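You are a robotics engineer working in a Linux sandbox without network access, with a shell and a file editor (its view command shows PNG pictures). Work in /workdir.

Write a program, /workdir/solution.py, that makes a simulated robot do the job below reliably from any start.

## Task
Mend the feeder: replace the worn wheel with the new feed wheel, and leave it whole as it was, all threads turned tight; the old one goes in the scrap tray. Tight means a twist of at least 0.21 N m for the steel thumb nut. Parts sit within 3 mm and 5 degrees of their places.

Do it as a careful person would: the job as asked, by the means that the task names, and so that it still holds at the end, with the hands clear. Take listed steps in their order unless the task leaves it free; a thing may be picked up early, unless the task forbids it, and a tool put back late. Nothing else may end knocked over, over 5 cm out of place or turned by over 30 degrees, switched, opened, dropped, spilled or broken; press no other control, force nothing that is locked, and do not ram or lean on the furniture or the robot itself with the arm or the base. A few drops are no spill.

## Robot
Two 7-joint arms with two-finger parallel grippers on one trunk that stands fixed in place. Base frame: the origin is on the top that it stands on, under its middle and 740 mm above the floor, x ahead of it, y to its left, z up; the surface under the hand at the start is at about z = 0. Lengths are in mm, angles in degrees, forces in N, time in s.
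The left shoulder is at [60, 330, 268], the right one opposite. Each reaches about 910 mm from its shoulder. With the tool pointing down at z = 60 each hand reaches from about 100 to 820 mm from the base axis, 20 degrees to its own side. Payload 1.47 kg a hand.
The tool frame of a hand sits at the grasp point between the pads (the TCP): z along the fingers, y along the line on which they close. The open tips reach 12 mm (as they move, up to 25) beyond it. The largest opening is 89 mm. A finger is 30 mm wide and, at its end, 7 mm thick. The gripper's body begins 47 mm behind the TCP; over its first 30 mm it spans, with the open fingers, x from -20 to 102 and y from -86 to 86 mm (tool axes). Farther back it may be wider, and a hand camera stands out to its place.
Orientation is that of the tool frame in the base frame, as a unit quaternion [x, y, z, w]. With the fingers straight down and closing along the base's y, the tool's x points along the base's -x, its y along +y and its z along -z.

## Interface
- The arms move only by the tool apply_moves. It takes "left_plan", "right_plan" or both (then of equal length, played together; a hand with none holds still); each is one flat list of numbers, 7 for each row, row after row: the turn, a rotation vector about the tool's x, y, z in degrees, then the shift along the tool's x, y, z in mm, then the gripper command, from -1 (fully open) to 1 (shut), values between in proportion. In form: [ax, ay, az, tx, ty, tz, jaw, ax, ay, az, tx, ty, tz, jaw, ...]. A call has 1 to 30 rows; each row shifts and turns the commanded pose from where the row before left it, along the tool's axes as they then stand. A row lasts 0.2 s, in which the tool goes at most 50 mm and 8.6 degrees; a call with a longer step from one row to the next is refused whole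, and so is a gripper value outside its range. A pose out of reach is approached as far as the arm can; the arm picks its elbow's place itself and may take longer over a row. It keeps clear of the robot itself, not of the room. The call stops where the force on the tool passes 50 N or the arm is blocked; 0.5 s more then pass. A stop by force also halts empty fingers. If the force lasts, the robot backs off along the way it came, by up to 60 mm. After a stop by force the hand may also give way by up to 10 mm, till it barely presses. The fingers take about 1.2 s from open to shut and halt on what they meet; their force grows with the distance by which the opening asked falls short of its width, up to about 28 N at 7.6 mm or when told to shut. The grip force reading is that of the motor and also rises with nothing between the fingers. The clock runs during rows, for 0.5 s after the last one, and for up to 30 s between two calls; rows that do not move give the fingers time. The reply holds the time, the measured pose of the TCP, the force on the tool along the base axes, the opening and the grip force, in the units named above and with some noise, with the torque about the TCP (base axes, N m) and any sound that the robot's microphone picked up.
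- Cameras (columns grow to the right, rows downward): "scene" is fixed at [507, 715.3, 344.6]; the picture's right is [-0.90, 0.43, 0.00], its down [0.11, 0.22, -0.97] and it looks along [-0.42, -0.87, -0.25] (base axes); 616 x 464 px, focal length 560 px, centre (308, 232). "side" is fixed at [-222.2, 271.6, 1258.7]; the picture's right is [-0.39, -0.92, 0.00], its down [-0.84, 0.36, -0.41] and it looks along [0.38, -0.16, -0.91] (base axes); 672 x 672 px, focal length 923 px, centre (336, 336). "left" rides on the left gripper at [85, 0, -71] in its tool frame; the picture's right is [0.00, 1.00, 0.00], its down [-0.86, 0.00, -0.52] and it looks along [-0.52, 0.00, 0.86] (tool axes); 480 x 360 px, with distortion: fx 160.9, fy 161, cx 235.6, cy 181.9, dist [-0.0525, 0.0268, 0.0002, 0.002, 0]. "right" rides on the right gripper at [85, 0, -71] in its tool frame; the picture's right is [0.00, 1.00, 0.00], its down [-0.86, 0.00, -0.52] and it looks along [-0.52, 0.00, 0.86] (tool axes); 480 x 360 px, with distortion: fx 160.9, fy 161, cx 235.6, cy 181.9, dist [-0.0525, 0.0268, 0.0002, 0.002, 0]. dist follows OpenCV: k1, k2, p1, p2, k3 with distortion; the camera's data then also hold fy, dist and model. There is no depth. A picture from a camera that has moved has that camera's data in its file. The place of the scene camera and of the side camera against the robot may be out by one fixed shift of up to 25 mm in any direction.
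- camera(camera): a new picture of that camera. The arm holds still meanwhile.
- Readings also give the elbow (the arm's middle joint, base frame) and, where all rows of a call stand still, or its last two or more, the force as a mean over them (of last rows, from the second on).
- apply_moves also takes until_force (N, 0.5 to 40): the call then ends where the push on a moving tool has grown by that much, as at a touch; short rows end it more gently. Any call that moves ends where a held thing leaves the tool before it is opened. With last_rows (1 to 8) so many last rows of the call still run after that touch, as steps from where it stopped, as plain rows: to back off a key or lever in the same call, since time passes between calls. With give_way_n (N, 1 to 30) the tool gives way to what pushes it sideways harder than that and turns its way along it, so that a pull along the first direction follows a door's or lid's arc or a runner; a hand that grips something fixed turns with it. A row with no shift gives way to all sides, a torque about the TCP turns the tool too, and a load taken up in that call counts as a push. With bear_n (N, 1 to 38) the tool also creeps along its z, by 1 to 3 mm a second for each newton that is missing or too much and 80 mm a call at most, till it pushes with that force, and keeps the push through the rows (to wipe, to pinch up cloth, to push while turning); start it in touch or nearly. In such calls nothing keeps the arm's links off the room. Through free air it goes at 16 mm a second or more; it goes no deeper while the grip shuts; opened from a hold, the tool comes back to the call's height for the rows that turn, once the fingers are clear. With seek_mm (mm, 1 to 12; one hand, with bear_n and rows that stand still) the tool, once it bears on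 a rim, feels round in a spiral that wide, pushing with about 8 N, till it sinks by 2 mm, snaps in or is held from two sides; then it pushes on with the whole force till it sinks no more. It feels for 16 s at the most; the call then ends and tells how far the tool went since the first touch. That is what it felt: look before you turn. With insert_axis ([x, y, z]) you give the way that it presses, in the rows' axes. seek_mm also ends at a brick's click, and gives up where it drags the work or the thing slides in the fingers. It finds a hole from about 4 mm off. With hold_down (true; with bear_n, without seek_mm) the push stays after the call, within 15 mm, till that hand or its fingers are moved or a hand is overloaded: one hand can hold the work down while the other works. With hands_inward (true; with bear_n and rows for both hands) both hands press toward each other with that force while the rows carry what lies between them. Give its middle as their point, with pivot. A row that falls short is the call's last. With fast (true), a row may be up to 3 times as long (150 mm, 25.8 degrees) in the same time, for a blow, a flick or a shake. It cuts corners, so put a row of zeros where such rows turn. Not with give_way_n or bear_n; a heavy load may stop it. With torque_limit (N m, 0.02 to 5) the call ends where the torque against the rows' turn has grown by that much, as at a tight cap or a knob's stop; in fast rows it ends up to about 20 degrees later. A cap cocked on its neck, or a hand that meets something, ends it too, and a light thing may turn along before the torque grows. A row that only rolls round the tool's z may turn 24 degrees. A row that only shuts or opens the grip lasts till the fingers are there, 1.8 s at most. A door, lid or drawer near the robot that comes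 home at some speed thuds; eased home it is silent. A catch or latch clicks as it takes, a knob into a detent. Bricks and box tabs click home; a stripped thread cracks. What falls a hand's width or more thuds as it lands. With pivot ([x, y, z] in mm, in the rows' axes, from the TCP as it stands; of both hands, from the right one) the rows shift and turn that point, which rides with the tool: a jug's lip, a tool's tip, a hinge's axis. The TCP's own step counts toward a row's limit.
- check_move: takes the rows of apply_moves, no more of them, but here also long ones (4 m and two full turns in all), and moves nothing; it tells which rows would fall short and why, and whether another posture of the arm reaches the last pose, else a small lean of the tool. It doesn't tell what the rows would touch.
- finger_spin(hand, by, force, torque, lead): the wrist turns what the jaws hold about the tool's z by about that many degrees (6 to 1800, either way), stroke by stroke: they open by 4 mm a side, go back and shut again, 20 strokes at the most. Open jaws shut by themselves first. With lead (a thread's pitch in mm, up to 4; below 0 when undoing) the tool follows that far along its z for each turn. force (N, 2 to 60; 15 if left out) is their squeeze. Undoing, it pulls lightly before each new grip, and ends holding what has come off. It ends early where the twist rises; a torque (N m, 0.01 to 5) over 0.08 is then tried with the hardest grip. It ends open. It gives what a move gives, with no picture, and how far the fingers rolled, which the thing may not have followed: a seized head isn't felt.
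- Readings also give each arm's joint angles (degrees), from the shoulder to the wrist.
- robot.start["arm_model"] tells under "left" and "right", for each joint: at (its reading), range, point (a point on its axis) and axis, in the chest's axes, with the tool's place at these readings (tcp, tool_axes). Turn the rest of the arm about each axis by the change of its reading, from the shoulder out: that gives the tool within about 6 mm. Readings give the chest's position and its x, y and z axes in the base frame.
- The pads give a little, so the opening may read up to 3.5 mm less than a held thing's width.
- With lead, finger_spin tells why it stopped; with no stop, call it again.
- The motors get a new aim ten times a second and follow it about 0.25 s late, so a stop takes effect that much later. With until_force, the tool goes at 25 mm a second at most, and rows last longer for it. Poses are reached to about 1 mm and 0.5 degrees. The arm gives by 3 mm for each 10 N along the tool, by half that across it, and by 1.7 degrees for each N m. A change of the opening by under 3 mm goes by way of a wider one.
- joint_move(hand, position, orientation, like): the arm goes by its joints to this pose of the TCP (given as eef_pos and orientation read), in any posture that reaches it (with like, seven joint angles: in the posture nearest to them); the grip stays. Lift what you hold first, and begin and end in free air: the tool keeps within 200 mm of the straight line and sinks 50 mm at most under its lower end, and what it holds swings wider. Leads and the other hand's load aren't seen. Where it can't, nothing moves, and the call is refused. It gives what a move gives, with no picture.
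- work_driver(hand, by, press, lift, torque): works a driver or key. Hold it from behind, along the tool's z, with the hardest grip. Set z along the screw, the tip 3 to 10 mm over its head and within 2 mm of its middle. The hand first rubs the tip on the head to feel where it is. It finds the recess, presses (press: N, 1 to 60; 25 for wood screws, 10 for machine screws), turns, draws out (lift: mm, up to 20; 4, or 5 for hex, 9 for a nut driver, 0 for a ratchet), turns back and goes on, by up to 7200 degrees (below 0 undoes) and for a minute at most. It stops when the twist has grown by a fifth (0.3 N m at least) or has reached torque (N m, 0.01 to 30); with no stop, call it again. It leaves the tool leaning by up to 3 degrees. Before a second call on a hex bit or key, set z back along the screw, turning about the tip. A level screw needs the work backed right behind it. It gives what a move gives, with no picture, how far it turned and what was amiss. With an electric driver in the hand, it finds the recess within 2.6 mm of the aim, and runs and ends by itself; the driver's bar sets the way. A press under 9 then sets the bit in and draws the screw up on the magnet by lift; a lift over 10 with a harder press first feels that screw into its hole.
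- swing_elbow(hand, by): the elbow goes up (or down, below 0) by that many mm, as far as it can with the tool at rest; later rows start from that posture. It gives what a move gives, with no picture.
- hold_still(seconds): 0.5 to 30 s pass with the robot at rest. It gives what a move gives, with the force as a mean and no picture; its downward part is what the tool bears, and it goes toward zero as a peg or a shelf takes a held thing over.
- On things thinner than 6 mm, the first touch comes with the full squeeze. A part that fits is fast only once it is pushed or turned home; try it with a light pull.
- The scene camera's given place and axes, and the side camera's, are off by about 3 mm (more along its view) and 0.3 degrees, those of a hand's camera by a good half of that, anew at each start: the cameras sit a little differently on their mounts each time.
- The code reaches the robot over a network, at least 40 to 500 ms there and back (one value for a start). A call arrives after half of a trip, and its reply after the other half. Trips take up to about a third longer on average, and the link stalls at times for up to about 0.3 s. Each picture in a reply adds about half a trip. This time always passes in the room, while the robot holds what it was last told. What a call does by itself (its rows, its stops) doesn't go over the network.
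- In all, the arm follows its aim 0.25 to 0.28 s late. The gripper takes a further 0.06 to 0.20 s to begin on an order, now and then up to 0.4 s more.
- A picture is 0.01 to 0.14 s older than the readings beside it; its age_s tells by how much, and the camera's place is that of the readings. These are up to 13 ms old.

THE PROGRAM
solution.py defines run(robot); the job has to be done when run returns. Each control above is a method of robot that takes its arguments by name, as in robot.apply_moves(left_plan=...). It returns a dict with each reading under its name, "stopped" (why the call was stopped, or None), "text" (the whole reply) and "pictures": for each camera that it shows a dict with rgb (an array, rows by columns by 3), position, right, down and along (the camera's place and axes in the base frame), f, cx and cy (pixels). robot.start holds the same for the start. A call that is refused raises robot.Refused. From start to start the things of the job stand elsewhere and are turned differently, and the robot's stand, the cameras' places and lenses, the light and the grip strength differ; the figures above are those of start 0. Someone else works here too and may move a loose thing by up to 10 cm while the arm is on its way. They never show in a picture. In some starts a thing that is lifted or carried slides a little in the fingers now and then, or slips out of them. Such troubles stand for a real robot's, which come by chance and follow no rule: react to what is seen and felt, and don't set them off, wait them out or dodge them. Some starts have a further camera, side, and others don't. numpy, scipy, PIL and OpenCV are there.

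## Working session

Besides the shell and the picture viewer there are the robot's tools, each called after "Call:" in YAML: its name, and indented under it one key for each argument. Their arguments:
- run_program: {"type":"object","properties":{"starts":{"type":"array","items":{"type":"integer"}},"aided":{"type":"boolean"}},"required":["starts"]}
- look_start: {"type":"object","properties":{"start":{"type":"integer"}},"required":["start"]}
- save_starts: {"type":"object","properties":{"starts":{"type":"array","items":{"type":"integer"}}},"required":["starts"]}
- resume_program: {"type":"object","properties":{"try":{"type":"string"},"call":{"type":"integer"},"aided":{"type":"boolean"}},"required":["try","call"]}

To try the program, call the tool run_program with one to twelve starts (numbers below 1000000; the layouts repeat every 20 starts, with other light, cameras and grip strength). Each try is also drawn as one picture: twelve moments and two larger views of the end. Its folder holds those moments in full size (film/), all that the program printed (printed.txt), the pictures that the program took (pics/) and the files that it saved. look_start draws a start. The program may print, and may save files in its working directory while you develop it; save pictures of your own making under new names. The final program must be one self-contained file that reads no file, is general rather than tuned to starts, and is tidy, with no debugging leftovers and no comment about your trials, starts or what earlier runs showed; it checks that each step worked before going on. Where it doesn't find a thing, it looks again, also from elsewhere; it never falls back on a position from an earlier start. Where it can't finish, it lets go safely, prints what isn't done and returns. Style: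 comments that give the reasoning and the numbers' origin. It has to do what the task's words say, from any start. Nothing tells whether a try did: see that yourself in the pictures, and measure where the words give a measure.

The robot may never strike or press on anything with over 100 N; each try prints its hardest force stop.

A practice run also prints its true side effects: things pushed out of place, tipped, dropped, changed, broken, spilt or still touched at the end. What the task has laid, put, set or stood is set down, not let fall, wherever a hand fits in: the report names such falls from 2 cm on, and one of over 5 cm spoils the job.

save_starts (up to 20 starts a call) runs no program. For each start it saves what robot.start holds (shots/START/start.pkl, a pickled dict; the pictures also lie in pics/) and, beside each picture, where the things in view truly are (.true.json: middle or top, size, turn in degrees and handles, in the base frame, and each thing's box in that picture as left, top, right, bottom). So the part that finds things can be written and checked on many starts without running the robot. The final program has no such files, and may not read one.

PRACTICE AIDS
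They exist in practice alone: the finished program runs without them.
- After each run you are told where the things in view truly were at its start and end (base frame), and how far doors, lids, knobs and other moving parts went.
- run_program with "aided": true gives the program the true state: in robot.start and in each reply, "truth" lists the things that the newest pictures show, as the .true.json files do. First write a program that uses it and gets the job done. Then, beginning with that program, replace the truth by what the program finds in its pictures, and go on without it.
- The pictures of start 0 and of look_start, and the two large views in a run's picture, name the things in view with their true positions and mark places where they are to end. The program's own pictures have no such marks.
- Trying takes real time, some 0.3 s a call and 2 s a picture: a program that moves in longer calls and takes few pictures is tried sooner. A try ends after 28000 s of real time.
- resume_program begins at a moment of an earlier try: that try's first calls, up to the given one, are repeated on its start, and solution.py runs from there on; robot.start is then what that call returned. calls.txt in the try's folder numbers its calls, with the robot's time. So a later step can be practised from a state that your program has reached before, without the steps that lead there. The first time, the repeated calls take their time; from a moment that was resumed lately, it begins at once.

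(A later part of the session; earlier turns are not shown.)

```bash
cd /workdir; cat src/a_head.py src/b_see.py
```

```text
"""Mend the wire feeder: swap the worn wheel for the new feed wheel.

The order is the leaflet's, first backward and then forward: thumb nuts, cover and collar come
off and are parked on the table, the worn wheel goes into the scrap tray, then the new wheel,
the collar, the cover and the nuts go on. The left hand does all of it and sees with its own
camera; the right arm waits at the side.

Lengths are in mm, angles in degrees, forces in N, twists in N m, all in the base frame unless
said otherwise. The hand's attitude is given by its yaw (where its camera side points, seen from
above) and its lean about the line on which the fingers close (0 is straight down; above 0 the
camera side is raised).
"""
from dataclasses import dataclass
from functools import partial
from itertools import product

import cv2
import numpy as np
from scipy.ndimage import distance_transform_edt, gaussian_filter1d, map_coordinates
from scipy.optimize import least_squares
from scipy.spatial.transform import Rotation


class Mishap(Exception):
    """A step did not work out; it may be tried again."""


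# -------------------------------------------------------------------------------------- geometry

def wrap(angle, period=360.):
    return (angle + period / 2) % period - period / 2


def bearing(vector):
    return np.degrees(np.arctan2(vector[1], vector[0]))


def apart(a, b):
    """The distance between points, seen from above."""
    return np.linalg.norm(np.asarray(a)[..., :2] - np.asarray(b)[..., :2], axis=-1)


def grid(xs, ys):
    return np.stack(np.meshgrid(xs, ys, indexing='ij'), -1)


def at_height(xy, z):
    xy = np.asarray(xy, float)[..., :2]
    return np.concatenate([xy, np.broadcast_to(z, xy.shape[:-1])[..., None]], -1)


def ring(radius, count=48):
    angles = np.linspace(0, 2 * np.pi, count, endpoint=False)
    return radius * np.stack([np.cos(angles), np.sin(angles)], -1)


def disc(radius, bottom, top, middle=(0, 0)):
    return np.vstack([at_height(ring(radius, 24) + middle, z) for z in (bottom, top)])


def box(xs, ys, zs):
    return np.array(list(product(xs, ys, zs)), float)


class Pose:
    """A frame, given by its origin and by how it is turned about z, then its y, then its x."""

    def __init__(self, place, yaw=0., pitch=0., roll=0., axes=None):
        self.place = np.array(place, float)
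        self.axes = Rotation.from_euler('ZYX', [yaw, pitch, roll], degrees=True).as_matrix() \
            if axes is None else axes

    def __call__(self, points):
        """Where points lie that are given in this frame."""
        return self.place + np.asarray(points, float) @ self.axes.T

    def __matmul__(self, other):
        return Pose(self(other.place), axes=self.axes @ other.axes)

    def inverse(self):
        return Pose(-self.place @ self.axes, axes=self.axes.T)

    def moved(self, shift=(0, 0, 0), turn=(0, 0, 0)):
        """Shifted, and turned about its origin by a rotation vector, both in the base's axes."""
        turn = Rotation.from_rotvec(np.array(turn, float), degrees=True).as_matrix()
        return Pose(self.place + shift, axes=turn @ self.axes)

    def putting(self, point, place):
        """Shifted so that a point given in this frame lies at a place."""
        return self.moved(place - self(point))

    @property
    def z(self):
        return self.place[2]

    @property
    def yaw(self):
        return bearing(self.axes[:, 0])

    @property
    def lean(self):
        return np.degrees(np.arcsin(np.clip(self.axes[2, 0], -1, 1)))

    @property
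    def tilt(self):
        return np.degrees(np.arccos(np.clip(self.axes[2, 2], -1, 1)))


def hand_pose(place, yaw, lean=0., bank=0.):
    return Pose(place, yaw, -lean, 180 + bank)


# ------------------------------------------------------------------------------------ the things

# All sizes were measured with the hand camera and by touch. A solid is a list of convex pieces.
# The feeder's own frame has the origin on the table under the cover's middle, x toward the motor.
SHAFT = (-23., 0.)       # the feed wheel's; the corners of its hex point along x
STUDS = ((-31., -72.), (-31., 72.))
SHAFT_TOP, STUD_TOP = 87., 97.
FEEDER = [box((-85, 70), (-111, 111), (0, 8)),                        # foot plate
          box((-74, 63), (-95, 95), (8, 43)),                         # deck
          box((60, 175), (-24, 24), (0, 56)),                         # motor
          box((-4, 11), (42, 95), (43, 62)),                          # wire guides
          box((-4, 11), (-95, -42), (43, 62)),
          disc(26, 48, 66, (30, 0)), disc(11, 66, SHAFT_TOP, (30, 0)),  # pinch roller, its collar
          disc(4, 43, SHAFT_TOP, SHAFT),
          *(disc(7, 43, 84, stud) for stud in STUDS), *(disc(3, 84, STUD_TOP, stud) for stud in STUDS)]
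COVER_SIZE = (98., 180.)
HUB_RADIUS = 16.3        # the wheels' steel hub
BORE_RADIUS = 7.         # halfway between the flats and the corners of their hex bore
LEAFLET_TOP = 265.
TRAY_SIZE = (110., 130.)
TRAY_RIM, TRAY_FLOOR = 28., 4.
TRAY = [box((-55, 55), (-65, 65), (0, TRAY_FLOOR)),
        *(box((51 * s, 55 * s), (-65, 65), (0, TRAY_RIM)) for s in (1, -1)),
        *(box((-55, 55), (61 * s, 65 * s), (0, TRAY_RIM)) for s in (1, -1))]
# The mast, the plate at its foot, and each arm's flange and column, as high as the hand is; farther
# up the robot keeps clear of itself.
ROBOT = [disc(50, 0, 180), box((0, 78), (-36, 36), (0, 115)),
         *(disc(r, 0, top, (60, y)) for y in (330, -330) for r, top in ((65, 16), (52, 180)))]

TIGHT = 0.21         # what the task asks of a thumb nut
THREAD_PITCH = 1.    # M6
THREAD_TURNS = 6.5   # from the stud's tip to the cover

# Lowest and highest hue (degrees), saturation and value, once the picture is balanced so that the
# green mat has its usual colour MAT.
MAT = (80., 108., 96.)
COLOURS = {'mat': ((115, .14, .12), (190, 1, 9)),
           'yellow': ((40, .3, .3), (72, 1, 9)),
           'brass': ((33, .3, .06), (66, 1, 9)),
           'glaring brass': ((40, .07, .8), (70, 1, 9)),
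           'orange': ((12, .45, .22), (39, 1, 9)),
           'brown': ((11, .2, .08), (34, .62, .62)),
           'red': ((-20, .35, .15), (10, 1, 9))}


@dataclass(eq=False)
class Part:
    """A part's own frame has the origin in the middle of its underside.

    Its state is one of
      mounted  on its shaft or studs
      loose    upright on the mat
      astray   found in any other place or attitude
      held     in the hand, in a known way
      askew    in the hand, but it may sit anyhow
      lost     it has to be looked for
    """
    name: str
    colour: str
    solid: list          # the first piece is the one that shows its colour from above
    width: float         # between the pads
    seat: tuple          # its place in the feeder's frame
    state: str = 'mounted'
    pose: Pose = None    # as last seen or left
    hold: Pose = None    # its pose in the tool's frame, while in the hand
    turns: float = 0.    # of a nut on its stud: how far it is from the cover

    def __post_init__(self):
        self.points = np.vstack(self.solid)
        self.middle = self.solid[0].mean(0)
        self.bottom, self.top = self.solid[0][:, 2].min(), self.solid[0][:, 2].max()
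        self.radius = apart(self.points, (0, 0)).max()
        self.opening = self.width + 14
        self.is_nut, self.is_cover = self.colour == 'black', self.colour == 'yellow'
        self.is_wheel = self.colour in ('orange', 'brown')
        # The turn after which it is the same again; the wheels have a hex bore.
        self.period = 360 if self.is_cover else 60 if self.is_wheel else 1

    def lowest(self, pose):
        return pose(self.points)[:, 2].min()


def feeder_parts():
    nut = [disc(14, 6, 16), disc(8.5, 0, 16)]   # knurled head and neck
    cover = [box((-49, 49), (-90, 90), (0, 4)), box((-2.5, 9.5), (-23, 23), (0, 27))]   # plate and handle
    return [Part('first thumb nut', 'black', nut, 28, (*STUDS[0], 89)),
            Part('second thumb nut', 'black', nut, 28, (*STUDS[1], 89)),
            Part('cover', 'yellow', cover, 12, (0, 0, 84)),
            Part('collar', 'brass', [disc(11, 0, 17)], 22, (*SHAFT, 66)),
            Part('worn wheel', 'brown', [disc(26, 0, 18)], 52, (*SHAFT, 48)),
            Part('feed wheel', 'orange', [disc(26, 0, 18)], 52, (*SHAFT, 48), 'lost')]


# ---------------------------------------------------------------------------------------- seeing

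class View:
    """A picture of the hand camera, with the means to project points into it."""

    def __init__(self, picture, mount):
        rgb = picture['rgb'].astype(np.float32)
        rgb[280:] = 0   # the gripper's own body, which mirrors the mat
        # The mat fills much of every picture, so it serves as the grey card.
        hue, saturation, _ = cv2.split(cv2.cvtColor(rgb / 255, cv2.COLOR_RGB2HSV))
        mat = (hue > 100) & (hue < 190) & (saturation > .18)
        if mat.mean() > .03:
            gains = np.float32(MAT) / np.median(rgb[mat], axis=0)
            rgb = np.minimum(rgb * gains, 255 * gains.min())   # what is burnt out stays white
        self.rgb = rgb / 255
        u, _, vt = np.linalg.svd(np.array([picture[k] for k in ('right', 'down', 'along')], float))
        self.given_axes, self.given_place = u @ vt, np.array(picture['position'], float)
        self.focal = np.array([picture['f'], picture.get('fy', picture['f'])])
        self.centre = np.array([picture['cx'], picture['cy']])
        self.distortion = picture.get('dist', np.zeros(5))
        self.set_mount(mount)

    def set_mount(self, mount):
        """mount: how the camera truly sits against its given pose; a shift and a turn, in its axes."""
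        self.place = self.given_place + mount[:3] @ self.given_axes
        self.axes = Rotation.from_rotvec(mount[3:], degrees=True).as_matrix() @ self.given_axes

    def project(self, points):
        q = (points - self.place) @ self.axes.T
        depth = np.maximum(q[..., 2], 1.)
        x, y = q[..., 0] / depth, q[..., 1] / depth
        r2 = np.minimum(x * x + y * y, 4)   # beyond the picture's corners the lens model means nothing
        k1, k2, p1, p2, k3 = self.distortion
        gain = 1 + r2 * (k1 + r2 * (k2 + r2 * k3))
        pixels = np.stack([x * gain + 2 * p1 * x * y + p2 * (r2 + 2 * x * x),
                           y * gain + 2 * p2 * x * y + p1 * (r2 + 2 * y * y)], -1)
        return pixels * self.focal + self.centre

    def colours(self, points):
        """The colours seen at a 2-D array of points; black outside the picture."""
        pixels = self.project(points).astype(np.float32)
        return cv2.remap(self.rgb, pixels[..., 0], pixels[..., 1], cv2.INTER_LINEAR)

    def contrast(self, colour):
        """A grey picture in which things of this colour stand out from what is round them."""
        if colour == 'brass':
            # Its top is often far brighter than its side, so brightness is divided out.
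            return (self.rgb[..., 0] - self.rgb[..., 2]) / (self.rgb.sum(-1) + .1)
        if colour == 'brown':
            # It lies between the green of the mat and the red of the tray, so only the hue tells.
            return cv2.GaussianBlur(np.float32(coloured(self.rgb, colour)), (0, 0), .8)
        weights = {'yellow': (.5, .5, -1), 'orange': (1, -.5, -.5), 'black': (0, -1, 0)}[colour]
        # The lens blurs light, not grey levels; with this power an edge stays where it is.
        return self.rgb ** 1.4 @ np.float32(weights)


def coloured(rgb, colour):
    hsv = cv2.cvtColor(rgb, cv2.COLOR_RGB2HSV)
    if colour == 'black':
        # Black steel may shine grey, but it is never as green or as bright as the mat.
        value = hsv[..., 2]
        return (value > .005) & (value < .42) & (rgb[..., 1] - rgb[..., 0] < .02 + .08 * value) \
            & (rgb[..., 0] - rgb[..., 2] < .04)
    hsv[..., 0] = (hsv[..., 0] + 60) % 360 - 60
    return np.any([np.all((hsv >= low) & (hsv <= high), -1)
                   for name, (low, high) in COLOURS.items() if name.endswith(colour)], 0)


def patches(view, colour, z, near, reach, step):
    """The box round each patch of a colour, taken to lie at z: middle, short and long side, the
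    short side's bearing, and how much of the box the patch's hull fills."""
    k = np.arange(-reach, reach, step)
    points = grid(near[0] + k, near[1] + k)
    mask = coloured(view.colours(at_height(points, z)), colour).astype(np.uint8)
    mask = cv2.morphologyEx(mask, cv2.MORPH_OPEN, np.ones((3, 3), np.uint8))
    for contour in cv2.findContours(mask, cv2.RETR_EXTERNAL, cv2.CHAIN_APPROX_SIMPLE)[0]:
        hull = cv2.convexHull(points[contour[:, 0, 1], contour[:, 0, 0]].astype(np.float32))
        middle, (a, b), angle = cv2.minAreaRect(hull)
        if min(a, b) > 8:
            yield (np.array(middle), min(a, b) + step, max(a, b) + step,
                   angle if a < b else angle + 90, cv2.contourArea(hull) / (a * b))


def circles(middle, radii, count=48):
    """Level circles round a point, one in each row."""
    return middle + at_height([ring(radius, count) for radius in radii], 0)


def share(view, colour, points):
    return coloured(view.colours(points), colour).mean()


def outline_of(part):
    """Points along the edges of a part's top face, in its frame; their outward normals; how far
    the side face goes down from each; and 1 or -1 as the part's colour lies inside or outside."""
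    thickness = part.top - part.bottom
    if part.is_cover:
        a, b = np.array(COVER_SIZE) / 2
        rows = [(s * a, t, s, 0, thickness, 1) for s in (1, -1) for t in np.arange(4 - b, b - 3, 3)]
        rows += [(t, s * b, 0, s, thickness, 1) for s in (1, -1) for t in np.arange(4 - a, a - 3, 3)]
    else:
        # Grooves and knurls make the round parts look half a millimetre smaller.
        edges = [(part.radius - .5, thickness, 1)] + [(HUB_RADIUS, 0, -1)] * part.is_wheel
        rows = [(*radius * normal, *normal, depth, sense) for radius, depth, sense in edges for normal in ring(1)]
    rows = np.array(rows)
    return at_height(rows, part.top), at_height(rows[:, 2:], 0), rows[:, 4], rows[:, 5]


def outline_in(view, outline, pose):
    """Where an outline lies in a picture, and the direction there in which the part's colour ends."""
    points, normals, depth, sense = outline
    points, normals, up = pose(points), normals @ pose.axes.T, pose.axes[:, 2]
    # Where the camera sees a side face, the silhouette is that face's lower edge.
    facing = np.sum((view.place - points) * normals, 1) > 0
    points -= (facing * depth)[:, None] * up
    pixels = view.project(points)
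    along = view.project(points + .05 * np.cross(up, normals)) - pixels
    along /= np.maximum(np.linalg.norm(along, axis=1, keepdims=True), 1e-9)
    return pixels, along[:, ::-1] * (-1, 1) * sense[:, None]


def edges_near(contrast, pixels, directions, reach):
    """The steepest fall of a contrast picture within reach (px) of each point, and which are real."""
    offsets = np.arange(-reach - 2, reach + 2.1, .25)
    line = pixels[:, None] + offsets[:, None] * directions[:, None]
    profile = map_coordinates(contrast, [line[..., 1], line[..., 0]], order=1, cval=np.nan)
    fall = -4 * gaussian_filter1d(profile, 3, axis=1, order=1, mode='nearest')
    in_picture = np.isfinite(fall).all(1)
    fall = np.nan_to_num(fall)
    peak = 8 + np.argmax(fall[:, 8:-8], 1)
    a, b, c = (fall[np.arange(len(fall)), peak + i] for i in (-1, 0, 1))
    # A hidden stretch of the outline shows only noise, far weaker than the stretches in view.
    real = in_picture & (b >= np.maximum(a, c)) & (b > max(.008, .2 * np.percentile(b, 80)))
    offset = offsets[peak] + .125 * (a - c) / np.minimum(a - 2 * b + c, -1e-9)
    return pixels + offset[:, None] * directions, real


def fit_edges(views, part, guess, doubt, calibrate=False):
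    """Fit the outline of a part whose pose is nearly known to its edges in one or more pictures.

    doubt: how far the guess may be off along and about x, y and z. Returns the pose, the share of
    the outline that was found within half a pixel, and (with calibrate) the camera's mount.
    """
    outline = outline_of(part)
    contrasts = [view.contrast(part.colour) for view in views]
    # Unknown are the pose, how far blur moves all edges outward (px), and perhaps the mount, which
    # the robot's description puts within about 2 mm and 0.2 degrees.
    doubt = np.r_[doubt, .3, [2, 2, 2, .25, .25, .25] * calibrate]

    def predict(x):
        for view in views:
            if calibrate:
                view.set_mount(x[7:])
            yield outline_in(view, outline, guess.moved(x[:3], x[3:6]))

    def misses(x):
        return np.concatenate([(np.sum((edge - pixels) * directions, 1) - x[6])[real]
                               for (edge, real), (pixels, directions) in zip(found, predict(x))])

    def rough_cost(u):
        return np.r_[misses(u * doubt), u]

    def fine_cost(u):
        # Edges are good to a quarter pixel; the logarithm keeps false ones from pulling.
        miss = misses(u * doubt) / .25
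        return np.r_[.5 * np.sign(miss) * np.sqrt(np.log1p(miss ** 2)), u]

    u = np.zeros(len(doubt))
    for reach in (7, 4, 2, 2) if part.is_cover else (4, 3, 2):
        found = [edges_near(c, *where, reach) for c, where in zip(contrasts, predict(u * doubt))]
        # A rough start has many points far from their edges, so first let all of them pull.
        if reach > 2:
            u = least_squares(rough_cost, u, loss='soft_l1').x
        u = least_squares(fine_cost, u).x
    x = u * doubt
    return guess.moved(x[:3], x[3:6]), np.sum(np.abs(misses(x)) < .5) / (len(outline[0]) * len(views)), x[7:]


def by_its_bore(view, wheel, pose):
    """A wheel's pose turned so that its x points at a corner of the hex bore. On a circle between
    flats and corners the bore shows six times, so the phase of the sixth harmonic tells."""
    grey = view.colours(pose(circles((0, 0, wheel.top), BORE_RADIUS + np.array([-.4, 0, .4]), 72))).mean((0, 2))
    darkness = -np.minimum(grey, np.percentile(grey, 70))   # without the glints on the bore's edge
    return pose @ Pose((0, 0, 0), -np.degrees(np.angle(np.fft.rfft(darkness)[6])) / 6)


def spot_cover(view, cover, floor, near):
    """The pose of the cover lying flat on this level, if the picture shows all of it, or None."""
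    for middle, short, long, yaw, fill in patches(view, 'yellow', floor + cover.top, near, 450, 2.):
        # The steel deck mirrors the cover and may add to the patch.
        if -16 < short - COVER_SIZE[0] < 36 and -16 < long - COVER_SIZE[1] < 36 and fill > .8:
            pose, found, _ = fit_edges([view], cover, Pose([*middle, floor], yaw), (5, 5, 0, 0, 0, 3))
            # The stud holes, or the nuts over them, tell its one long side from the other.
            poses = pose, pose @ Pose((0, 0, 0), 180)
            holes = np.vstack([circles((*stud, cover.top), (1, 2, 3)) for stud in STUDS])
            light = [view.colours(way(holes)).mean() for way in poses]
            if found > .3 and 0 < min(light) < .85 * max(light):
                return poses[np.argmin(light)]
    return None


def spot_round(view, part, floor, near, reach):
    """The poses of the round parts of this kind that stand upright on this level, nearest first."""
    size = 2 * part.radius
    guesses = [near[:2]]
    for middle, short, long, _, _ in patches(view, part.colour, floor + part.middle[2], near, reach, 1.):
        # Seen aslant, a part looks longer by its height times the slant.
        if .7 * size < short < 1.25 * size and long < 1.25 * size + part.top * apart(middle, view.place) / view.place[2]:
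            guesses.append(middle)
    poses = []
    for guess in guesses:
        pose, found, _ = fit_edges([view], part, Pose([*guess, floor]), (5, 5, 0, 0, 0, 0))
        face = pose(circles((0, 0, part.top), part.radius * np.array([.72, .8])))
        beyond = part.radius + part.top * apart(guess, view.place) / view.place[2]
        # The leaflet shows all these parts too, but on white paper.
        if found > .3 and share(view, part.colour, face) > .4 \
                and share(view, 'red' if floor else 'mat', circles(pose.place, (beyond + 6, beyond + 12))) > .25:
            poses.append(by_its_bore(view, part, pose) if part.is_wheel else pose)
    return sorted(poses, key=lambda pose: apart(pose.place, near))


def spot_tray(view):
    """The tray's pose and whether all of it is in view, or None."""
    best = None
    for middle, short, long, yaw, _ in patches(view, 'red', TRAY_RIM, view.place, 500, 2.):
        # The near walls add some 5 mm to the rim's size.
        error = abs(short - 5 - TRAY_SIZE[0]) + abs(long - 5 - TRAY_SIZE[1])
        if short > 60 and error < 80 and (best is None or error < best[0]):
            best = error, Pose([*middle, 0], yaw)
    return best and (best[1], best[0] < 18)


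def silhouette(view, part, pose):
    """Forty points round a part's silhouette: along each ray from its middle, the farthest at
    which the ray leaves one of the part's pieces."""
    middle, rays, lengths = view.project(pose(part.middle)), ring(1, 40), []
    for piece in part.solid[:1] if part.is_cover else part.solid:
        corners = view.project(pose(piece)) - middle
        corners = corners[cv2.convexHull(np.float32(corners), returnPoints=False)[:, 0]]
        normals = (np.roll(corners, -1, 0) - corners)[:, ::-1] * (1, -1)
        lengths.append(1 / np.max(rays @ normals.T / np.sum(corners * normals, 1), 1))
    return middle + rays * np.max(lengths, 0)[:, None]


def fit_silhouette(views, part, middle):
    """The pose of a part that lies anyhow near a point, to a millimetre or two, and the share of
    its silhouettes that runs along the border of its colour."""
    distances = []
    for view in views:
        # Closing the mask fills bores and glints.
        mask = cv2.morphologyEx(np.uint8(coloured(view.rgb, part.colour)), cv2.MORPH_CLOSE, np.ones((3, 3)))
        distance = distance_transform_edt(1 - mask) - distance_transform_edt(mask)
        distances.append(cv2.GaussianBlur(distance - np.sign(distance) / 2, (0, 0), .7))

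    def misses(x, start):
        pose = start.moved(x[:3], x[3:])
        return np.concatenate([map_coordinates(distance, silhouette(view, part, pose).T[::-1], order=1, mode='nearest')
                               for view, distance in zip(views, distances)])

    fits = []
    attitudes = ((0, 0), (40, 0), (0, 40)) if part.is_cover else ((20, 0), (55, 0), (90, 0))
    for yaw, (pitch, roll) in product(range(0, 360, 60), attitudes):
        start, x = Pose((0, 0, 0), yaw, pitch, roll).putting(part.middle, middle), np.zeros(6)
        # The second pass no longer heeds where the colour runs on into other things.
        for scale in (part.radius / 5, .7):
            fit = least_squares(misses, x, args=(start,), loss='cauchy', f_scale=scale, max_nfev=15, x_scale=5)
            x = fit.x
        fits.append((fit.cost, start.moved(x[:3], x[3:]), np.mean(np.abs(fit.fun) < 1)))
    return min(fits, key=lambda fit: fit[0])[1:]
```

```bash
cd /workdir; cat src/c_arm.py src/z_dbg.py src/z_drop.py
```

```text
# ---------------------------------------------------------------------------------------- moving

TRAVEL_Z = 170.      # a carried part then passes over the cover's handle by 25 mm
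OVERVIEW_Z = LEAFLET_TOP + 55
WRIST_SWING = 120.   # the wrist's free roll either way from "camera away from the shoulder"
LEANS = (-30., 58.)  # beyond these the camera or the wrist comes too near the table
FINGER_GAP = 3.5     # between the fingertips and what the gripped part stands on


def fingertip(opening):
    """How far the tips reach beyond the TCP; the fingers swing on links, so it varies."""
    return np.interp(opening, (0, 22, 40, 52, 60, 70, 89), (24.3, 25.4, 24.3, 22.7, 21.2, 18.8, 12.4))


def hand_points(opening):
    """Points on the skin of the hand, in the tool's frame: fingers, links, camera and wrist."""
    tip = fingertip(opening)
    corners = np.array([(0, tip), (8, tip), (12, 0), (22, -22), (42, -47), (42, -77)])
    finger = np.vstack([np.linspace(a, b, 6, endpoint=False) for a, b in zip(corners, corners[1:])])
    points = [(x, side * (opening / 2 + out), z) for side in (-1, 1) for x in range(-15, 16, 5) for out, z in finger]
    body = at_height(grid(np.arange(-20, 103, 6.1), np.arange(-24, 25, 6)), -44).reshape(-1, 3)
    return np.vstack([points, body, *(at_height(ring(r, 72), z) for r, z in ((50, -77), (55, -160), (130, -246)))])


def over(hand, z):
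    """The pose at height z on the hand's way down to a pose, or up from it. The way is upright,
    except that fingers which point back toward the arm's column come in along themselves."""
    way = hand.axes[:, 2] if hand.lean < -5 else np.array([0, 0, 1])
    return hand.moved(way * (z - hand.z) / way[2])


class Arm:
    def __init__(self, robot, side):
        self.robot, self.side = robot, side
        self.shoulder = np.array([60., 330. if side == 'left' else -330.])
        self.reading = robot.start
        self.jaw = -1.
        self.load_width = None   # while something is being carried

    def read(self, name):
        return np.array(self.reading[f'{self.side}_{name}'], float)

    @property
    def pose(self):
        return Pose(self.read('eef_pos'), axes=Rotation.from_quat(self.read('orientation')).as_matrix())

    @property
    def width(self):
        return self.read('gripper_width')

    def outward(self, place):
        """The yaw at which the wrist is in the middle of its range."""
        return bearing(place[:2] - self.shoulder)

    def twist(self, hand):
        return wrap(hand.yaw - self.outward(hand.place))

    def row(self, start, end):
        step = start.inverse() @ end
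        return [*Rotation.from_matrix(step.axes).as_rotvec(degrees=True), *step.place, self.jaw]

    def rows(self, goal, via, step, turn=8.):
        """Rows from the measured pose by way of some places to a pose. The wrist's twist changes
        evenly on the way, so it never passes the end of its range."""
        start = self.pose
        chain = np.vstack([start.place, *via, goal.place])
        run = np.r_[0, np.cumsum(np.linalg.norm(np.diff(chain, axis=0), axis=1) + 1e-6)]
        attitudes = [(self.twist(hand), hand.lean, bearing(-hand.axes[2, :0:-1])) for hand in (start, goal)]
        count = max(1, int(np.ceil(run[-1] / step)))
        while True:
            places = np.c_[tuple(np.interp(np.linspace(0, run[-1], count + 1), run, axis) for axis in chain.T)]
            poses = [hand_pose(place, self.outward(place) + twist, lean, bank)
                     for place, (twist, lean, bank) in zip(places, np.linspace(*attitudes, count + 1))]
            rows = [self.row(a, b) for a, b in zip(poses, poses[1:])]
            if np.linalg.norm(np.array(rows)[:, :3], axis=1).max() <= turn:
                return rows
            count += 1

    def straight(self, place, step):
        """Rows that shift the tool to a place without turning it."""
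        way = self.pose.inverse()(place)
        count = max(1, int(np.ceil(np.linalg.norm(way) / step)))
        return [[0, 0, 0, *(way / count), self.jaw]] * count

    def roll(self, angle, step=24., sink=0.):
        """Rows that turn the tool about its own axis, clockwise from above, and sink as they go."""
        count = max(1, int(np.ceil(abs(angle) / step)))
        return [[0, 0, angle / count, 0, 0, sink / count, self.jaw]] * count

    def plan(self, rows):
        return {f'{self.side}_plan': [float(v) for row in rows for v in row]}

    def play(self, rows, **guard):
        """Run rows; returns why they were stopped, or None."""
        for first in range(0, len(rows), 30):
            self.reading = self.robot.apply_moves(**self.plan(rows[first:first + 30]), **guard)
            stopped = self.reading['stopped']
            # The width of a nut varies by 2 mm as the pads settle between its knurls.
            if self.load_width and (self.width < self.load_width - 4 or 'left the tool' in str(stopped)):
                raise Mishap('the part slipped in the fingers')
            if stopped:
                break
        return stopped

    def check_arrival(self, place, stopped=None):
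        # A move that falls short is not reported as stopped, so the place is checked too.
        if stopped or np.linalg.norm(self.pose.place - place) > 10:
            raise Mishap(f'the {self.side} arm did not get to {np.round(place)}: {stopped or "it fell short"}')

    def move(self, goal, via=()):
        """Go through free air."""
        self.check_arrival(goal.place, self.play(self.rows(goal, via, 25. if self.load_width else 40.)))

    def settle(self, goal):
        """Go to a pose, and work off what friction in the joints leaves beyond their 0.7 mm of play."""
        for _ in range(4):
            now = self.pose
            if apart(goal.place, now.place) < .7 and abs(goal.z - now.z) < 1 and abs(wrap(goal.yaw - now.yaw)) < 1:
                break
            self.move(goal)

    def feel(self, z, force, step=2.):
        """Go up or down to z, or till the hand meets something; returns whether it did.

        The arm stops a quarter second late, which at 10 mm/s adds some 8 N. Friction in the joints
        may feel like a touch, so a touch counts only when a second try gets no farther.
        """
        for _ in range(8):
            before, goal = self.pose.z, over(self.pose, z).place
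            if not self.play(self.straight(goal, step), until_force=force):
                self.check_arrival(goal)
                return False
            if abs(self.pose.z - before) < 1.:
                break
            step = min(step, 1.) if abs(self.pose.z - z) < 25 else step
        return True

    def seek(self, width):
        """Let the arm feel round in a spiral till the held part sinks onto its pin."""
        self.play([[0] * 6 + [self.jaw]] * 3, bear_n=6, seek_mm=width)

    def set_opening(self, opening):
        """The fingers go to this opening during the next move."""
        self.jaw = 1 - 2 * opening / 89

    def jaws(self, opening):
        """Move the fingers alone, and wait for them; 0 is the hardest grip."""
        self.load_width = None
        self.set_opening(opening)
        self.play([[0] * 6 + [self.jaw]])

    def clear_of_robot(self, xy):
        """The nearest place at which hand and load stay clear of the arm's column and of the mast."""
        for post in (self.shoulder, np.zeros(2)):
            xy = post + (xy[:2] - post) * max(1., 185 / apart(xy, post))
        return xy

    def route(self, goal):
        """The places by which the hand goes up, and across at the height of a pose or above."""
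        start = self.pose
        line = np.linspace(start.place[:2], goal.place[:2], 9)
        detour = map(self.clear_of_robot, line[1:-1]) if apart(line[0], line[-1]) > 90 else ()
        return at_height([line[0], *detour, line[-1]], max(TRAVEL_Z, start.z, goal.z))

    def rise(self):
        if self.pose.z < TRAVEL_Z - 5:
            self.move(over(self.pose, TRAVEL_Z))

    def travel(self, goal):
        """Go to a pose at the travelling height or above, and turn the hand on the way across."""
        self.rise()
        route = self.route(goal)
        self.move(goal.putting((0, 0, 0), route[-1]), route)
        if route[-1, 2] > goal.z + 5:
            self.move(goal)

    def reaches(self, goal):
        """Whether the arm can travel to over a pose and come down to it."""
        above = over(goal, TRAVEL_Z)
        rows = self.rows(above, self.route(above), 60., 20.) + [self.row(above, goal)]
        return len(rows) <= 30 and 'fall short' not in self.robot.check_move(**self.plan(rows))['text']

    def unfold(self, goal, posture):
        """Go by the joints to a pose high up, in the posture nearest to these joint angles."""
        # A joint move swings the camera round by 130 mm and may sink by 50. The wall behind the
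        # table may be as near as x = 580, so the hand first goes up and is drawn in.
        away = self.pose.place[:2] - self.shoulder
        for xy in self.pose.place[:2], self.shoulder + away * np.clip(np.hypot(*away), 230, 320) / np.hypot(*away):
            self.play(self.straight([*xy, max(goal.z, self.pose.z)], 40))
        self.reading = self.robot.joint_move(hand=self.side, position=goal.place.tolist(), like=list(posture),
                                             orientation=Rotation.from_matrix(goal.axes).as_quat().tolist())
        self.check_arrival(goal.place)


# ------------------------------------------------------------------------------------- the table

class Table:
    """A map of where the mat has been seen, from which follows how high things stand."""
    CELL, CORNER = 2.5, np.array([-250., -550.])

    def __init__(self):
        self.cells = self.CORNER + self.CELL * grid(np.arange(380), np.arange(530))
        self.bare = np.zeros(self.cells.shape[:2], bool)

    def index(self, points):
        cell = np.round((points[..., :2] - self.CORNER) / self.CELL).astype(int)
        return tuple(np.moveaxis(np.clip(cell, 0, np.array(self.bare.shape) - 1), -1, 0))

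    def note(self, view):
        sharp = apart(self.cells, view.place) < 2 * view.place[2]
        self.bare |= sharp & coloured(view.colours(at_height(self.cells, 0)), 'mat')

    def swollen(self, heights, margin):
        size = 2 * round(margin / self.CELL) + 1
        return cv2.dilate(heights, cv2.getStructuringElement(cv2.MORPH_ELLIPSE, (size, size)))

    def known(self, pieces):
        """The height of the highest of some pieces in each cell."""
        heights = np.zeros(self.bare.shape, np.float32)
        for piece in sorted(pieces, key=lambda points: points[:, 2].max()):
            hull = cv2.convexHull(np.stack(self.index(piece)[::-1], -1).astype(np.int32))
            cv2.fillConvexPoly(heights, hull, float(piece[:, 2].max()))
        return heights

    def unknown(self, pieces):
        """Where neither the mat nor one of the pieces was seen stands something else, such as the
        leaflet. It is taken to rise twice as steeply as that does, which is 1.4 mm for each mm."""
        explained = self.bare | (self.swollen(self.known(pieces), 12) > 0)
        return np.float32(np.clip(3 * (self.CELL * distance_transform_edt(~explained) - 3), 0, LEAFLET_TOP))




# ---- development wrapper
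import pickle as _pk, sys as _sys, builtins as _bi, traceback as _tb
_LOG = open('log.txt', 'w')
_N = [0, 0., 0]
def _log(*a): _LOG.write(' '.join(map(str, a)) + '\n'); _LOG.flush()
def print(*a):
    _log('##', *a)
    if not str(a[0]).isupper(): _bi.print(f'[{_N[1]:.0f} #{_N[0]}]', *a)
def _where():
    f = _sys._getframe(2); n = []
    while f:
        if f.f_code.co_name not in ('play', '<lambda>', 'attempt', 'run', '_run', '<module>', '<genexpr>', 'call', '<listcomp>', 'bring') and f.f_globals is globals(): n.append(f.f_code.co_name)
        f = f.f_back
    return '>'.join(n[::-1])
class _Spy:
    def __init__(s, r): s.r = r; s.start = r.start; s.Refused = r.Refused; s.last = r.start
    def __getattr__(s, name):
        def call(**kw):
            _N[0] += 1
            try: r = getattr(s.r, name)(**kw)
            except s.r.Refused as e:
                _log(_N[0], _where(), name, 'REFUSED', e); raise
            if name == 'camera':
                _N[2] += 1
                r2 = dict(r); l = s.last
                r2['pose'] = (np.array(l['left_eef_pos']), Rotation.from_quat(l['left_orientation']).as_matrix(), l['left_gripper_width']); r2['mount'] = _JOB[0].mount; r2['where'] = _where()
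                _p = lambda q: q and (q.place, q.axes); r2['feeder'] = _p(_JOB[0].feeder); r2['tray'] = _p(_JOB[0].tray); r2['parts'] = [(p.state, _p(p.pose)) for p in _JOB[0].parts]
                _pk.dump(r2, open('p%03d.pkl' % _N[2], 'wb'))
                _log(_N[0], _where(), 'PIC', _N[2], [(t['name'][-6:], *map(int, t['centre']), int(t['yaw']), t['tilt']) for t in r.get('truth', []) if 'centre' in t and t['name'] not in ('leaflet', 'pinch roller')])
            elif name == 'check_move':
                if 'fall short' in r['text']: _log(_N[0], _where(), 'CHK', r['text'][26:110].replace('\n', ' '))
            else:
                s.last = r; _N[1] = r['time_s']; h = 'right' if 'right_plan' in kw or kw.get('hand') == 'right' else 'left'
                R = Rotation.from_quat(r[h + '_orientation']).as_matrix()
                extra = {k: r[k] for k in r if not k.startswith(('left_', 'right_', 'chest', 'left j', 'right j')) and k not in ('stopped', 'text', 'time_s', 'pictures', 'truth', 'arm_model', 'stops so far')}
                _log(_N[0], f"[{r['time_s']:.1f}]", _where(), r[h + '_eef_pos'], 'h%.1f' % (bearing(R[:2, 1]) + 90), 'tl', (R[:2, 2] * 57.3).round(1), 'F', r[h + '_wrist_force'], 'Tz', r[h + '_wrist_torque'][2], 'w', r[h + '_gripper_width'], 'g', r[h + '_grasp_force'], ('STOP ' + r['stopped'][11:130]) if r['stopped'] else '', extra or '')
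            return r
        return call
_JOB = []
_init = Job.__init__
def _init2(self, robot): _init(self, robot); _JOB.append(self)
Job.__init__ = _init2
_run = run
def run(robot):
    np.set_printoptions(precision=2, suppress=True, linewidth=250)
    try: _run(_Spy(robot))
    except Exception:
        _log(_tb.format_exc()); raise
    finally:
        j = _JOB[0]; _pk.dump(dict(bare=j.table.bare, mount=j.mount), open('end.pkl', 'wb'))


# ---- drop test
import random as _r
_rng = _r.Random()
_PLAN = {'first thumb nut': 3, 'second thumb nut': 3, 'cover': 3, 'collar': 3, 'worn wheel': 3, 'feed wheel': 3}
def _drop(job, part):
    arm = job.arm
    seat = job.seat(part).place
    d, a = _rng.choice([0, 0, 30, 60, 90, 120]) * (1.4 if part.is_cover else 1), _rng.uniform(0, 6.283)
    xy = arm.clear_of_robot(seat[:2] + d * np.array([np.cos(a), np.sin(a)])) if d else seat[:2] + [_rng.uniform(-3, 3), _rng.uniform(-3, 3)]
    arm.travel(hand_pose([*xy, TRAVEL_Z], arm.outward(xy) + _rng.uniform(-90, 90), _rng.uniform(-6, 6), _rng.uniform(-4, 4)))
    arm.move(over(arm.pose, _rng.uniform(150, 170)))
    part.pose = arm.pose @ part.hold
    arm.jaws(part.opening); part.state = 'lost'
    print('DROP', part.name, job.feeder.inverse()(part.pose.place))
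def _steps(job):
    yield 'ready', job.make_ready
    yield 'survey', job.survey
    def test(part):
        for k in range(_PLAN[part.name]):
            if not job.attempt(lambda: job.bring(part, lambda: part.state == 'held'), 3): break
            _drop(job, part)
            t0 = _N[1]
            ok = job.attempt(partial(job.take_off, part), 3)
            print('RESULT', part.name, ok, round(_N[1] - t0))
            if not ok:
                job.attempt(job.recover, 1); job.attempt(job.let_go, 2); break
        else:
            job.attempt(partial(job.take_off, part), 3)
    for part in job.parts:
        yield part.name, partial(test, part)
Job.steps = _steps
```

```bash
cd /workdir; sed -n 1,340p src/d_job.py
```

```text
# --------------------------------------------------------------------------------------- the job

def upright_lean(part, hold):
    """The lean of the hand at which a part held like this stands most nearly upright."""
    axis = hold.axes[:, 2]
    middle = np.mean(LEANS)
    # The collar and the wheels are the same either way up.
    period = 360 if part.is_nut or part.is_cover else 180
    return np.clip(middle + wrap(np.degrees(np.arctan2(axis[0], -axis[2])) - middle, period), *LEANS)


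def off_upright(part, pose):
    return pose.tilt if part.is_nut or part.is_cover else min(pose.tilt, 180 - pose.tilt)


def setting_down(part, hold, place, yaw):
    """The hand's pose when the held part, or else a fingertip, has come down on a place."""
    hand = hand_pose((0, 0, 0), yaw, upright_lean(part, hold))
    tips = hand([(x, 0, fingertip(part.width)) for x in (-15, 15)])
    lowest = min(part.lowest(hand @ hold), tips[:, 2].min() - 2)
    return hand.moved(place - at_height(hand(hold(part.middle)), lowest))


def grip_on(part, pose, yaw, lean=0., gap=FINGER_GAP):
    """The hand's pose with a part between its pads and the fingertips a gap above what it is on.
    For the cover, the hand's attitude is given in the cover's frame and the pads take the handle."""
    contact, floor = (part.solid[1].mean(0), part.top) if part.is_cover else (pose(part.middle), part.lowest(pose))
    # When the hand leans, a corner of the 30 mm wide pads is their lowest point. The contact comes
    # as near to the pads' middle line as it can while 4 mm from their end, or equally far from both.
    rise, sin, cos = contact[2] - floor - gap, max(abs(np.sin(np.radians(lean))), 1e-3), np.cos(np.radians(lean))
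    across = min(15, max((rise - 4 * cos) / sin, rise / (sin + cos)))
    on_pad = (np.sign(lean) * (across - 15), 0, fingertip(part.width) - (rise - across * sin) / cos)
    hand = hand_pose(contact, yaw, lean).putting(on_pad, contact)
    return pose @ hand if part.is_cover else hand


def fits_feeder(part, hold):
    """Whether a part that is held like this can go on the feeder. Round the shaft the fingers have
    room only along the wire, so the hex has to lie square in the hand."""
    pose = hand_pose((0, 0, 0), -90 * part.is_cover) @ hold
    return off_upright(part, pose) < 3.5 and abs(wrap(pose.yaw, part.period)) < 7


class Job:
    def __init__(self, robot):
        self.robot = robot
        self.arm = Arm(robot, 'left')
        self.table = Table()
        self.mount = np.zeros(6)
        self.feeder = self.tray = None
        self.parts = feeder_parts()
        *self.nuts, self.cover, self.collar, self.worn, self.wheel = self.parts

    def seat(self, part):
        return self.feeder @ Pose(part.seat)

    def pieces(self, but=None):
        """All that is known to stand on the table, perhaps leaving out one part."""
        solids = [(self.feeder, FEEDER), (self.tray, TRAY)]
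        solids += [(p.pose, p.solid) for p in self.parts if p is not but and p.state in ('mounted', 'loose', 'astray')]
        return ROBOT + [pose(piece) for pose, solid in solids for piece in solid]

    # ---- looking

    def look(self):
        view = View(self.robot.camera(camera='left')['pictures']['left'], self.mount)
        self.table.note(view)
        return view

    def look_from(self, xy, z, twist):
        xy = self.arm.clear_of_robot(np.asarray(xy, float))
        self.arm.travel(hand_pose([*xy, z], self.arm.outward(xy) + twist))
        return self.look()

    def overviews(self):
        """Pictures from high up, from one place after another, that together show the whole table."""
        for x, y, twist in ((290, 100, 45), (230, 200, -52), (300, -120, 20), (260, 420, -20),
                            (380, 100, -90), (200, 30, 100)):
            yield self.look_from((x, y), OVERVIEW_Z, twist)

    def see(self, part, view, reach):
        """Note where a part stands on the mat, if this picture shows it within reach of where it was."""
        near = view.place if part.pose is None else part.pose.place
        if part.is_cover:
            pose = spot_cover(view, part, 0, near)
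        else:
            # The two nuts look alike, so one that stands where the other was left is the other.
            twins = [p.pose.place for p in self.nuts if p is not part and part.is_nut and p.state == 'loose']
            pose = next((pose for pose in spot_round(view, part, 0, near, reach)
                         if all(apart(pose.place, twin) > 10 for twin in twins)), None)
        if pose is not None:
            yaw = 0 if part.pose is None else part.pose.yaw
            part.state, part.pose = 'loose', Pose(pose.place, yaw + wrap(pose.yaw - yaw, part.period))
        return pose is not None

    def see_tray(self, view):
        """Note where the tray stands; returns whether this picture shows all of it."""
        pose, whole = spot_tray(view) or (None, False)
        if whole or self.tray is None:
            self.tray = pose
        return whole

    def find_tray(self):
        if not any(self.see_tray(self.look_from(self.tray.place, OVERVIEW_Z, twist)) for twist in (60, -60)) \
                and not any(map(self.see_tray, self.overviews())):
            raise Mishap('the scrap tray is nowhere to be seen')

    def survey(self):
        """Find the feeder, the new wheel and the tray, and how the camera sits on the hand."""
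        views, pose = [], None
        self.arm.set_opening(89)
        for view in self.overviews():
            views.append(view)
            self.see(self.wheel, view, 450)
            self.see_tray(view)
            pose = pose or spot_cover(view, self.cover, self.cover.seat[2], view.place)
            if len(views) > 1 and pose and self.wheel.pose and self.tray:
                break
        else:
            raise Mishap('the feeder, the new wheel or the tray is nowhere to be seen')
        # The camera's place is given only to 2 mm, and the fits have half a millimetre of play.
        # Its error turns with the hand while the cover stays, so views from all round part the two.
        self.arm.set_opening(50)
        for twist in (-110, 0, 110):
            hand = hand_pose((0, 0, 0), self.arm.outward(pose.place) + twist)
            self.arm.travel(hand.putting((50, 0, 0), at_height(pose.place, TRAVEL_Z)))
            views.append(self.look())
        pose, found, mount = fit_edges(views[:2] + views[-3:], self.cover, pose, (5, 5, 0, 0, 0, 2), True)
        if found < .4:
            raise Mishap('the views of the cover do not agree')
        self.feeder, self.mount = Pose(at_height(pose.place, 0), pose.yaw), mount
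        for part in self.parts:
            if part.state == 'mounted':
                part.pose = self.seat(part)

    def likeliest_place(self, part, views, ruled_out):
        """Where the pictures agree best on a patch of a part's colour and size. It has to rest on
        the mat or on something known, which leaves out the leaflet's drawings."""
        table, pieces = self.table, self.pieces()
        cells, heights = table.cells[::2, ::2], table.known(pieces)
        low, high = -table.swollen(-heights, part.radius)[::2, ::2], table.swollen(heights, part.radius)[::2, ::2]
        allowed = (table.unknown(pieces)[::2, ::2] < 25) & (low < 120)
        for place in ruled_out:
            allowed &= apart(cells, place) > min(part.radius + 4, 40)
        blur = partial(cv2.GaussianBlur, ksize=(0, 0))
        size = .7 * part.radius / (2 * table.CELL)   # the blur that draws a patch this big to one peak
        best = -np.inf, None
        for z in range(8, 130, 10):
            colours = [view.colours(at_height(cells, z)) for view in views]
            masks = [np.float32(coloured(rgb, part.colour)) for rgb in colours]
            votes = sum(blur(mask, sigmaX=size) - blur(mask, sigmaX=1.6 * size) for mask in masks)
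            score = votes / np.maximum(sum(rgb.any(-1) for rgb in colours), 2)
            score[~allowed | (z < low) | (z > high + part.radius + 10)] = 0
            if score.max() > best[0]:
                best = score.max(), at_height(cells.reshape(-1, 2)[score.argmax()], z)
        return best[1]

    def locate(self, part):
        """Look for a part that may have fallen anywhere and in any attitude, from three sides."""
        def without_fingers(view):
            view.rgb[195:] = 0   # wide open, they stay below this row; they are as black as a nut
            return view

        # The pinch roller's collar is like the other, and so is one nut.
        ruled_out = [self.feeder((30, 0, 0))] * (part is self.collar)
        ruled_out += [nut.pose.place for nut in self.nuts if part.is_nut and nut is not part]
        self.arm.set_opening(89)
        place, overviews = part.pose.place, []
        for _ in range(7):
            z = TRAVEL_Z + 70 * part.is_cover
            near, views = place, [without_fingers(self.look_from(place, z, twist)) for twist in (-100, 0, 100)]
            place = self.likeliest_place(part, views, ruled_out)
            pose, found = fit_silhouette(views, part, place)
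            print('LOCATE', part.name, place, pose(part.middle), round(pose.tilt), round(bearing(pose.axes[:, 2])), round(found, 2))
            if found > .6 and apart(place, near) < 100:
                return self.take_stock(part, pose, views)
            if apart(place, near) < 100:
                ruled_out.append(place)
                overviews = overviews or [without_fingers(view) for view in self.overviews()]
                place = self.likeliest_place(part, overviews, ruled_out)
        raise Mishap(f'the {part.name} is nowhere to be seen')

    def take_stock(self, part, pose, views):
        """Tell from a part's pose what state it is in."""
        middle, seat = pose(part.middle), self.seat(part)
        part.state, part.pose = 'astray', pose
        if min(pose.tilt, 180 - pose.tilt) > (6 if part.is_cover else 12 if part.is_wheel else 22):
            return
        part.pose = Pose((0, 0, 0), pose.yaw).putting(part.middle, middle)
        floor = self.table.known(self.pieces(part))[self.table.index(middle)]
        if apart(middle, seat.place) < 4 and (not part.is_cover or abs(wrap(pose.yaw - seat.yaw, 180)) < 4):
            part.state, part.pose = 'mounted', seat.moved((0, 0, max(0, part.pose.z - seat.z)))
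            # Too many turns only bring on the pull that tells when the nut is off.
            part.turns = min((part.pose.z - seat.z) / THREAD_PITCH + 1.5, THREAD_TURNS)
        elif part.is_nut and middle[2] - floor < 8:
            # A nut looks the same upside down, but its head's middle is then 5 mm high, not 11.
            part.pose = Pose((0, 0, 0), roll=180).putting(part.middle, at_height(middle, floor + 5))
        elif abs(part.pose.z - floor) < 4:
            part.pose = Pose(at_height(middle, floor), pose.yaw)
            if floor == 0:
                any(self.see(part, view, 60) for view in views)

    # ---- finding room for the hand

    def choose(self, options, part):
        """Of some poses of the hand, each with a cost, the best that has room and that the arm reaches."""
        table, hand, ranked = self.table, hand_points(part.opening), []
        self.arm.rise()
        heights = np.maximum(table.known(self.pieces(part)), table.unknown(self.pieces()))
        margins = {2.5: 5, 5: 3, 12: 1.5, 22: 0}   # each with what it costs to have no more
        maps = [table.swollen(heights, margin) for margin in margins]
        for cost, pose in options:
            twist = abs(self.arm.twist(pose))
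            points = np.vstack([over(pose, pose.z + up)(hand) for up in ((0, 20, 50) if pose.lean < -5 else (0,))])
            cells = table.index(points)
            prices = [price for top, price in zip(maps, margins.values()) if np.all(points[:, 2] > top[cells] + 1)]
            if prices and twist < WRIST_SWING + 10:
                ranked.append((cost + twist / 60 + min(prices), pose))
        for _, pose in sorted(ranked, key=lambda option: option[0])[:100]:
            if self.arm.reaches(pose):
                return pose
        raise Mishap(f'the hand has no way to get there for the {part.name}')

    def grips(self, part):
        """The ways to take hold of a part, with a cost for each that leaves more to do."""
        loose = part.state == 'loose'
        if part.is_cover:
            yaws = -90, 90
        else:
            # The pads meet a tilted part squarely only when they close at right angles to its tilt.
            yaws = np.arange(0, 360, 15) + (part.pose.yaw if loose else bearing(part.pose.axes[:, 2]))
        # Close by the arm's column a part can be reached only with the hand leaning.
        leans = (0, -15, -30, 30) if loose else (0, -15, -30, 15, 30, 45, LEANS[1])
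        for yaw, lean, gap in product(yaws, leans, (FINGER_GAP,) if loose else (2.5, 6, 9)):
            hand = grip_on(part, part.pose, yaw, lean, gap)
            hold = hand.inverse() @ part.pose
            after = setting_down(part, hold, np.zeros(3), 0) @ hold
            if loose:
                yield abs(lean) / 5 + 8 * (not fits_feeder(part, hold)), hand
            elif gap < part.pose(part.middle)[2] - part.lowest(part.pose) or part.is_cover:
                askance = 20 * abs(hold.axes[1, 2])
                yield abs(lean) / 30 + gap / 3 + askance + off_upright(part, after) / 6 + part.lowest(after) / 4, hand

    def parking_places(self, part):
        """Places on the bare mat with room for a part and the fingers round it, nearest first."""
        table, cells, pieces = self.table, self.table.cells, self.pieces()
        room = table.CELL * distance_transform_edt((table.known(pieces) == 0) & (table.unknown(pieces) < 5))
        reach = apart(cells, self.arm.shoulder)
        # Within 210 mm of its column the arm can't point straight down at the table, and beyond
        # the feeder's motor stands the leaflet.
        good = (room > part.radius + (10 if part.is_cover else 32)) & (reach > 210) & (reach < 560) \
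            & (apart(cells, (0, 0)) > 200) & (cells[..., 0] > 60) & (cells[..., 0] < self.feeder.place[0] + 130)
        # The hand has yet to get at the tray and at the new wheel.
        good &= apart(cells, self.tray.place) > 110 + part.radius
        if self.wheel.state == 'loose':
            good &= apart(cells, self.wheel.pose.place) > 75 + part.radius
        places = at_height(cells[::6, ::6][good[::6, ::6]], 0)
        return places[np.argsort(apart(places, self.feeder.place))][:30]

    # ---- picking up and setting down

    def reach_round(self, part, grip):
        """From above, bring the open fingers down round a part."""
        clear = over(grip, grip.z + part.pose(part.points)[:, 2].max() - part.lowest(part.pose) + 5)
        self.arm.settle(clear)
        if self.arm.feel(grip.z, 7, 3):
            part.state = 'lost'
            raise Mishap(f'the fingers met something beside the {part.name}')
        self.arm.settle(grip)

    def squarely_held(self, part):
        # The pads give by up to 3.5 mm, and they sink between a nut's knurls.
        return -4.5 < self.arm.width - part.width < 3

    def close_on(self, part):
        """Shut the fingers on a part, and note how it lies in them."""
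        arm = self.arm
        arm.jaws(0)
        if not (arm.width > 8 if part.state == 'astray' else self.squarely_held(part)):
            part.state = 'lost'
            raise Mishap(f'the fingers did not close on the {part.name}')
        part.hold = arm.pose.inverse() @ part.pose
        # Along the line on which they close, the fingers draw what they grip to their middle.
        part.hold.place[1] -= part.hold(part.solid[-1].mean(0))[1]

    def carry(self, part):
        part.state = 'askew' if part.state == 'astray' else 'held'
        self.arm.load_width = self.arm.width

    def take(self, part, grip, free_z):
        """Grip a part, and lift it gently till its lowest point is at a height where it is free."""
        arm = self.arm
        self.reach_round(part, grip)
        self.close_on(part)
        self.carry(part)
        if arm.feel(grip.z + max(free_z - part.lowest(part.pose), 12), 12, 4):
            arm.feel(grip.z, 4)
            arm.jaws(part.opening)
            part.state = 'lost'
            raise Mishap(f'the {part.name} sticks')

    def still_there(self, part, planned):
        """Look whether a loose part stands where it did; if not, its state tells what to do next."""
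        if self.see(part, self.look(), 160):
            return apart(part.pose.place, planned.place) < 9
        part.state = 'lost'
        self.locate(part)
        if part.state == 'loose' and apart(part.pose.place, planned.place) < 5:
            part.state = 'astray'   # it can't be made out from over its grip, so it is taken unseen
        return False

    def pick_up(self, part):
        """Take a part that stands on the mat. Someone may move it, so it is looked at twice on the
        way, and the hand stays empty if the grip has to be chosen anew."""
        arm, planned = self.arm, part.pose
        grip = self.choose(self.grips(part), part)
        arm.set_opening(part.opening)
        arm.travel(over(grip, TRAVEL_Z))
        if self.still_there(part, planned) and abs(wrap(part.pose.yaw - planned.yaw)) < 6:
            yaw = part.pose.yaw   # from lower down a wheel's bore may be hidden
            arm.move(over(grip, grip.z + 50))
            if self.still_there(part, planned):
                part.pose = Pose(part.pose.place, yaw)
                self.take(part, part.pose @ planned.inverse() @ grip, 0)

    def rescue(self, part):
        """Take a part that has gone astray, and lift it over all that it may lie on or against."""
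        grip = self.choose(self.grips(part), part)
        self.arm.set_opening(part.opening)
        self.arm.travel(over(grip, TRAVEL_Z))
        self.take(part, grip, 120)

    def set_down(self, part, goal):
        """From above, lower the held part till it bears, and let go."""
        arm = self.arm
        # Something may have been put there meanwhile, so the last 32 mm, more than the tray's
        # height, are felt for.
        arm.move(over(goal, goal.z + 32))
        if not arm.feel(goal.z - 12, 3.5, 2.5) or arm.pose.z > goal.z + 10:
            self.table.bare &= apart(self.table.cells, goal(part.hold.place)) > part.radius
```

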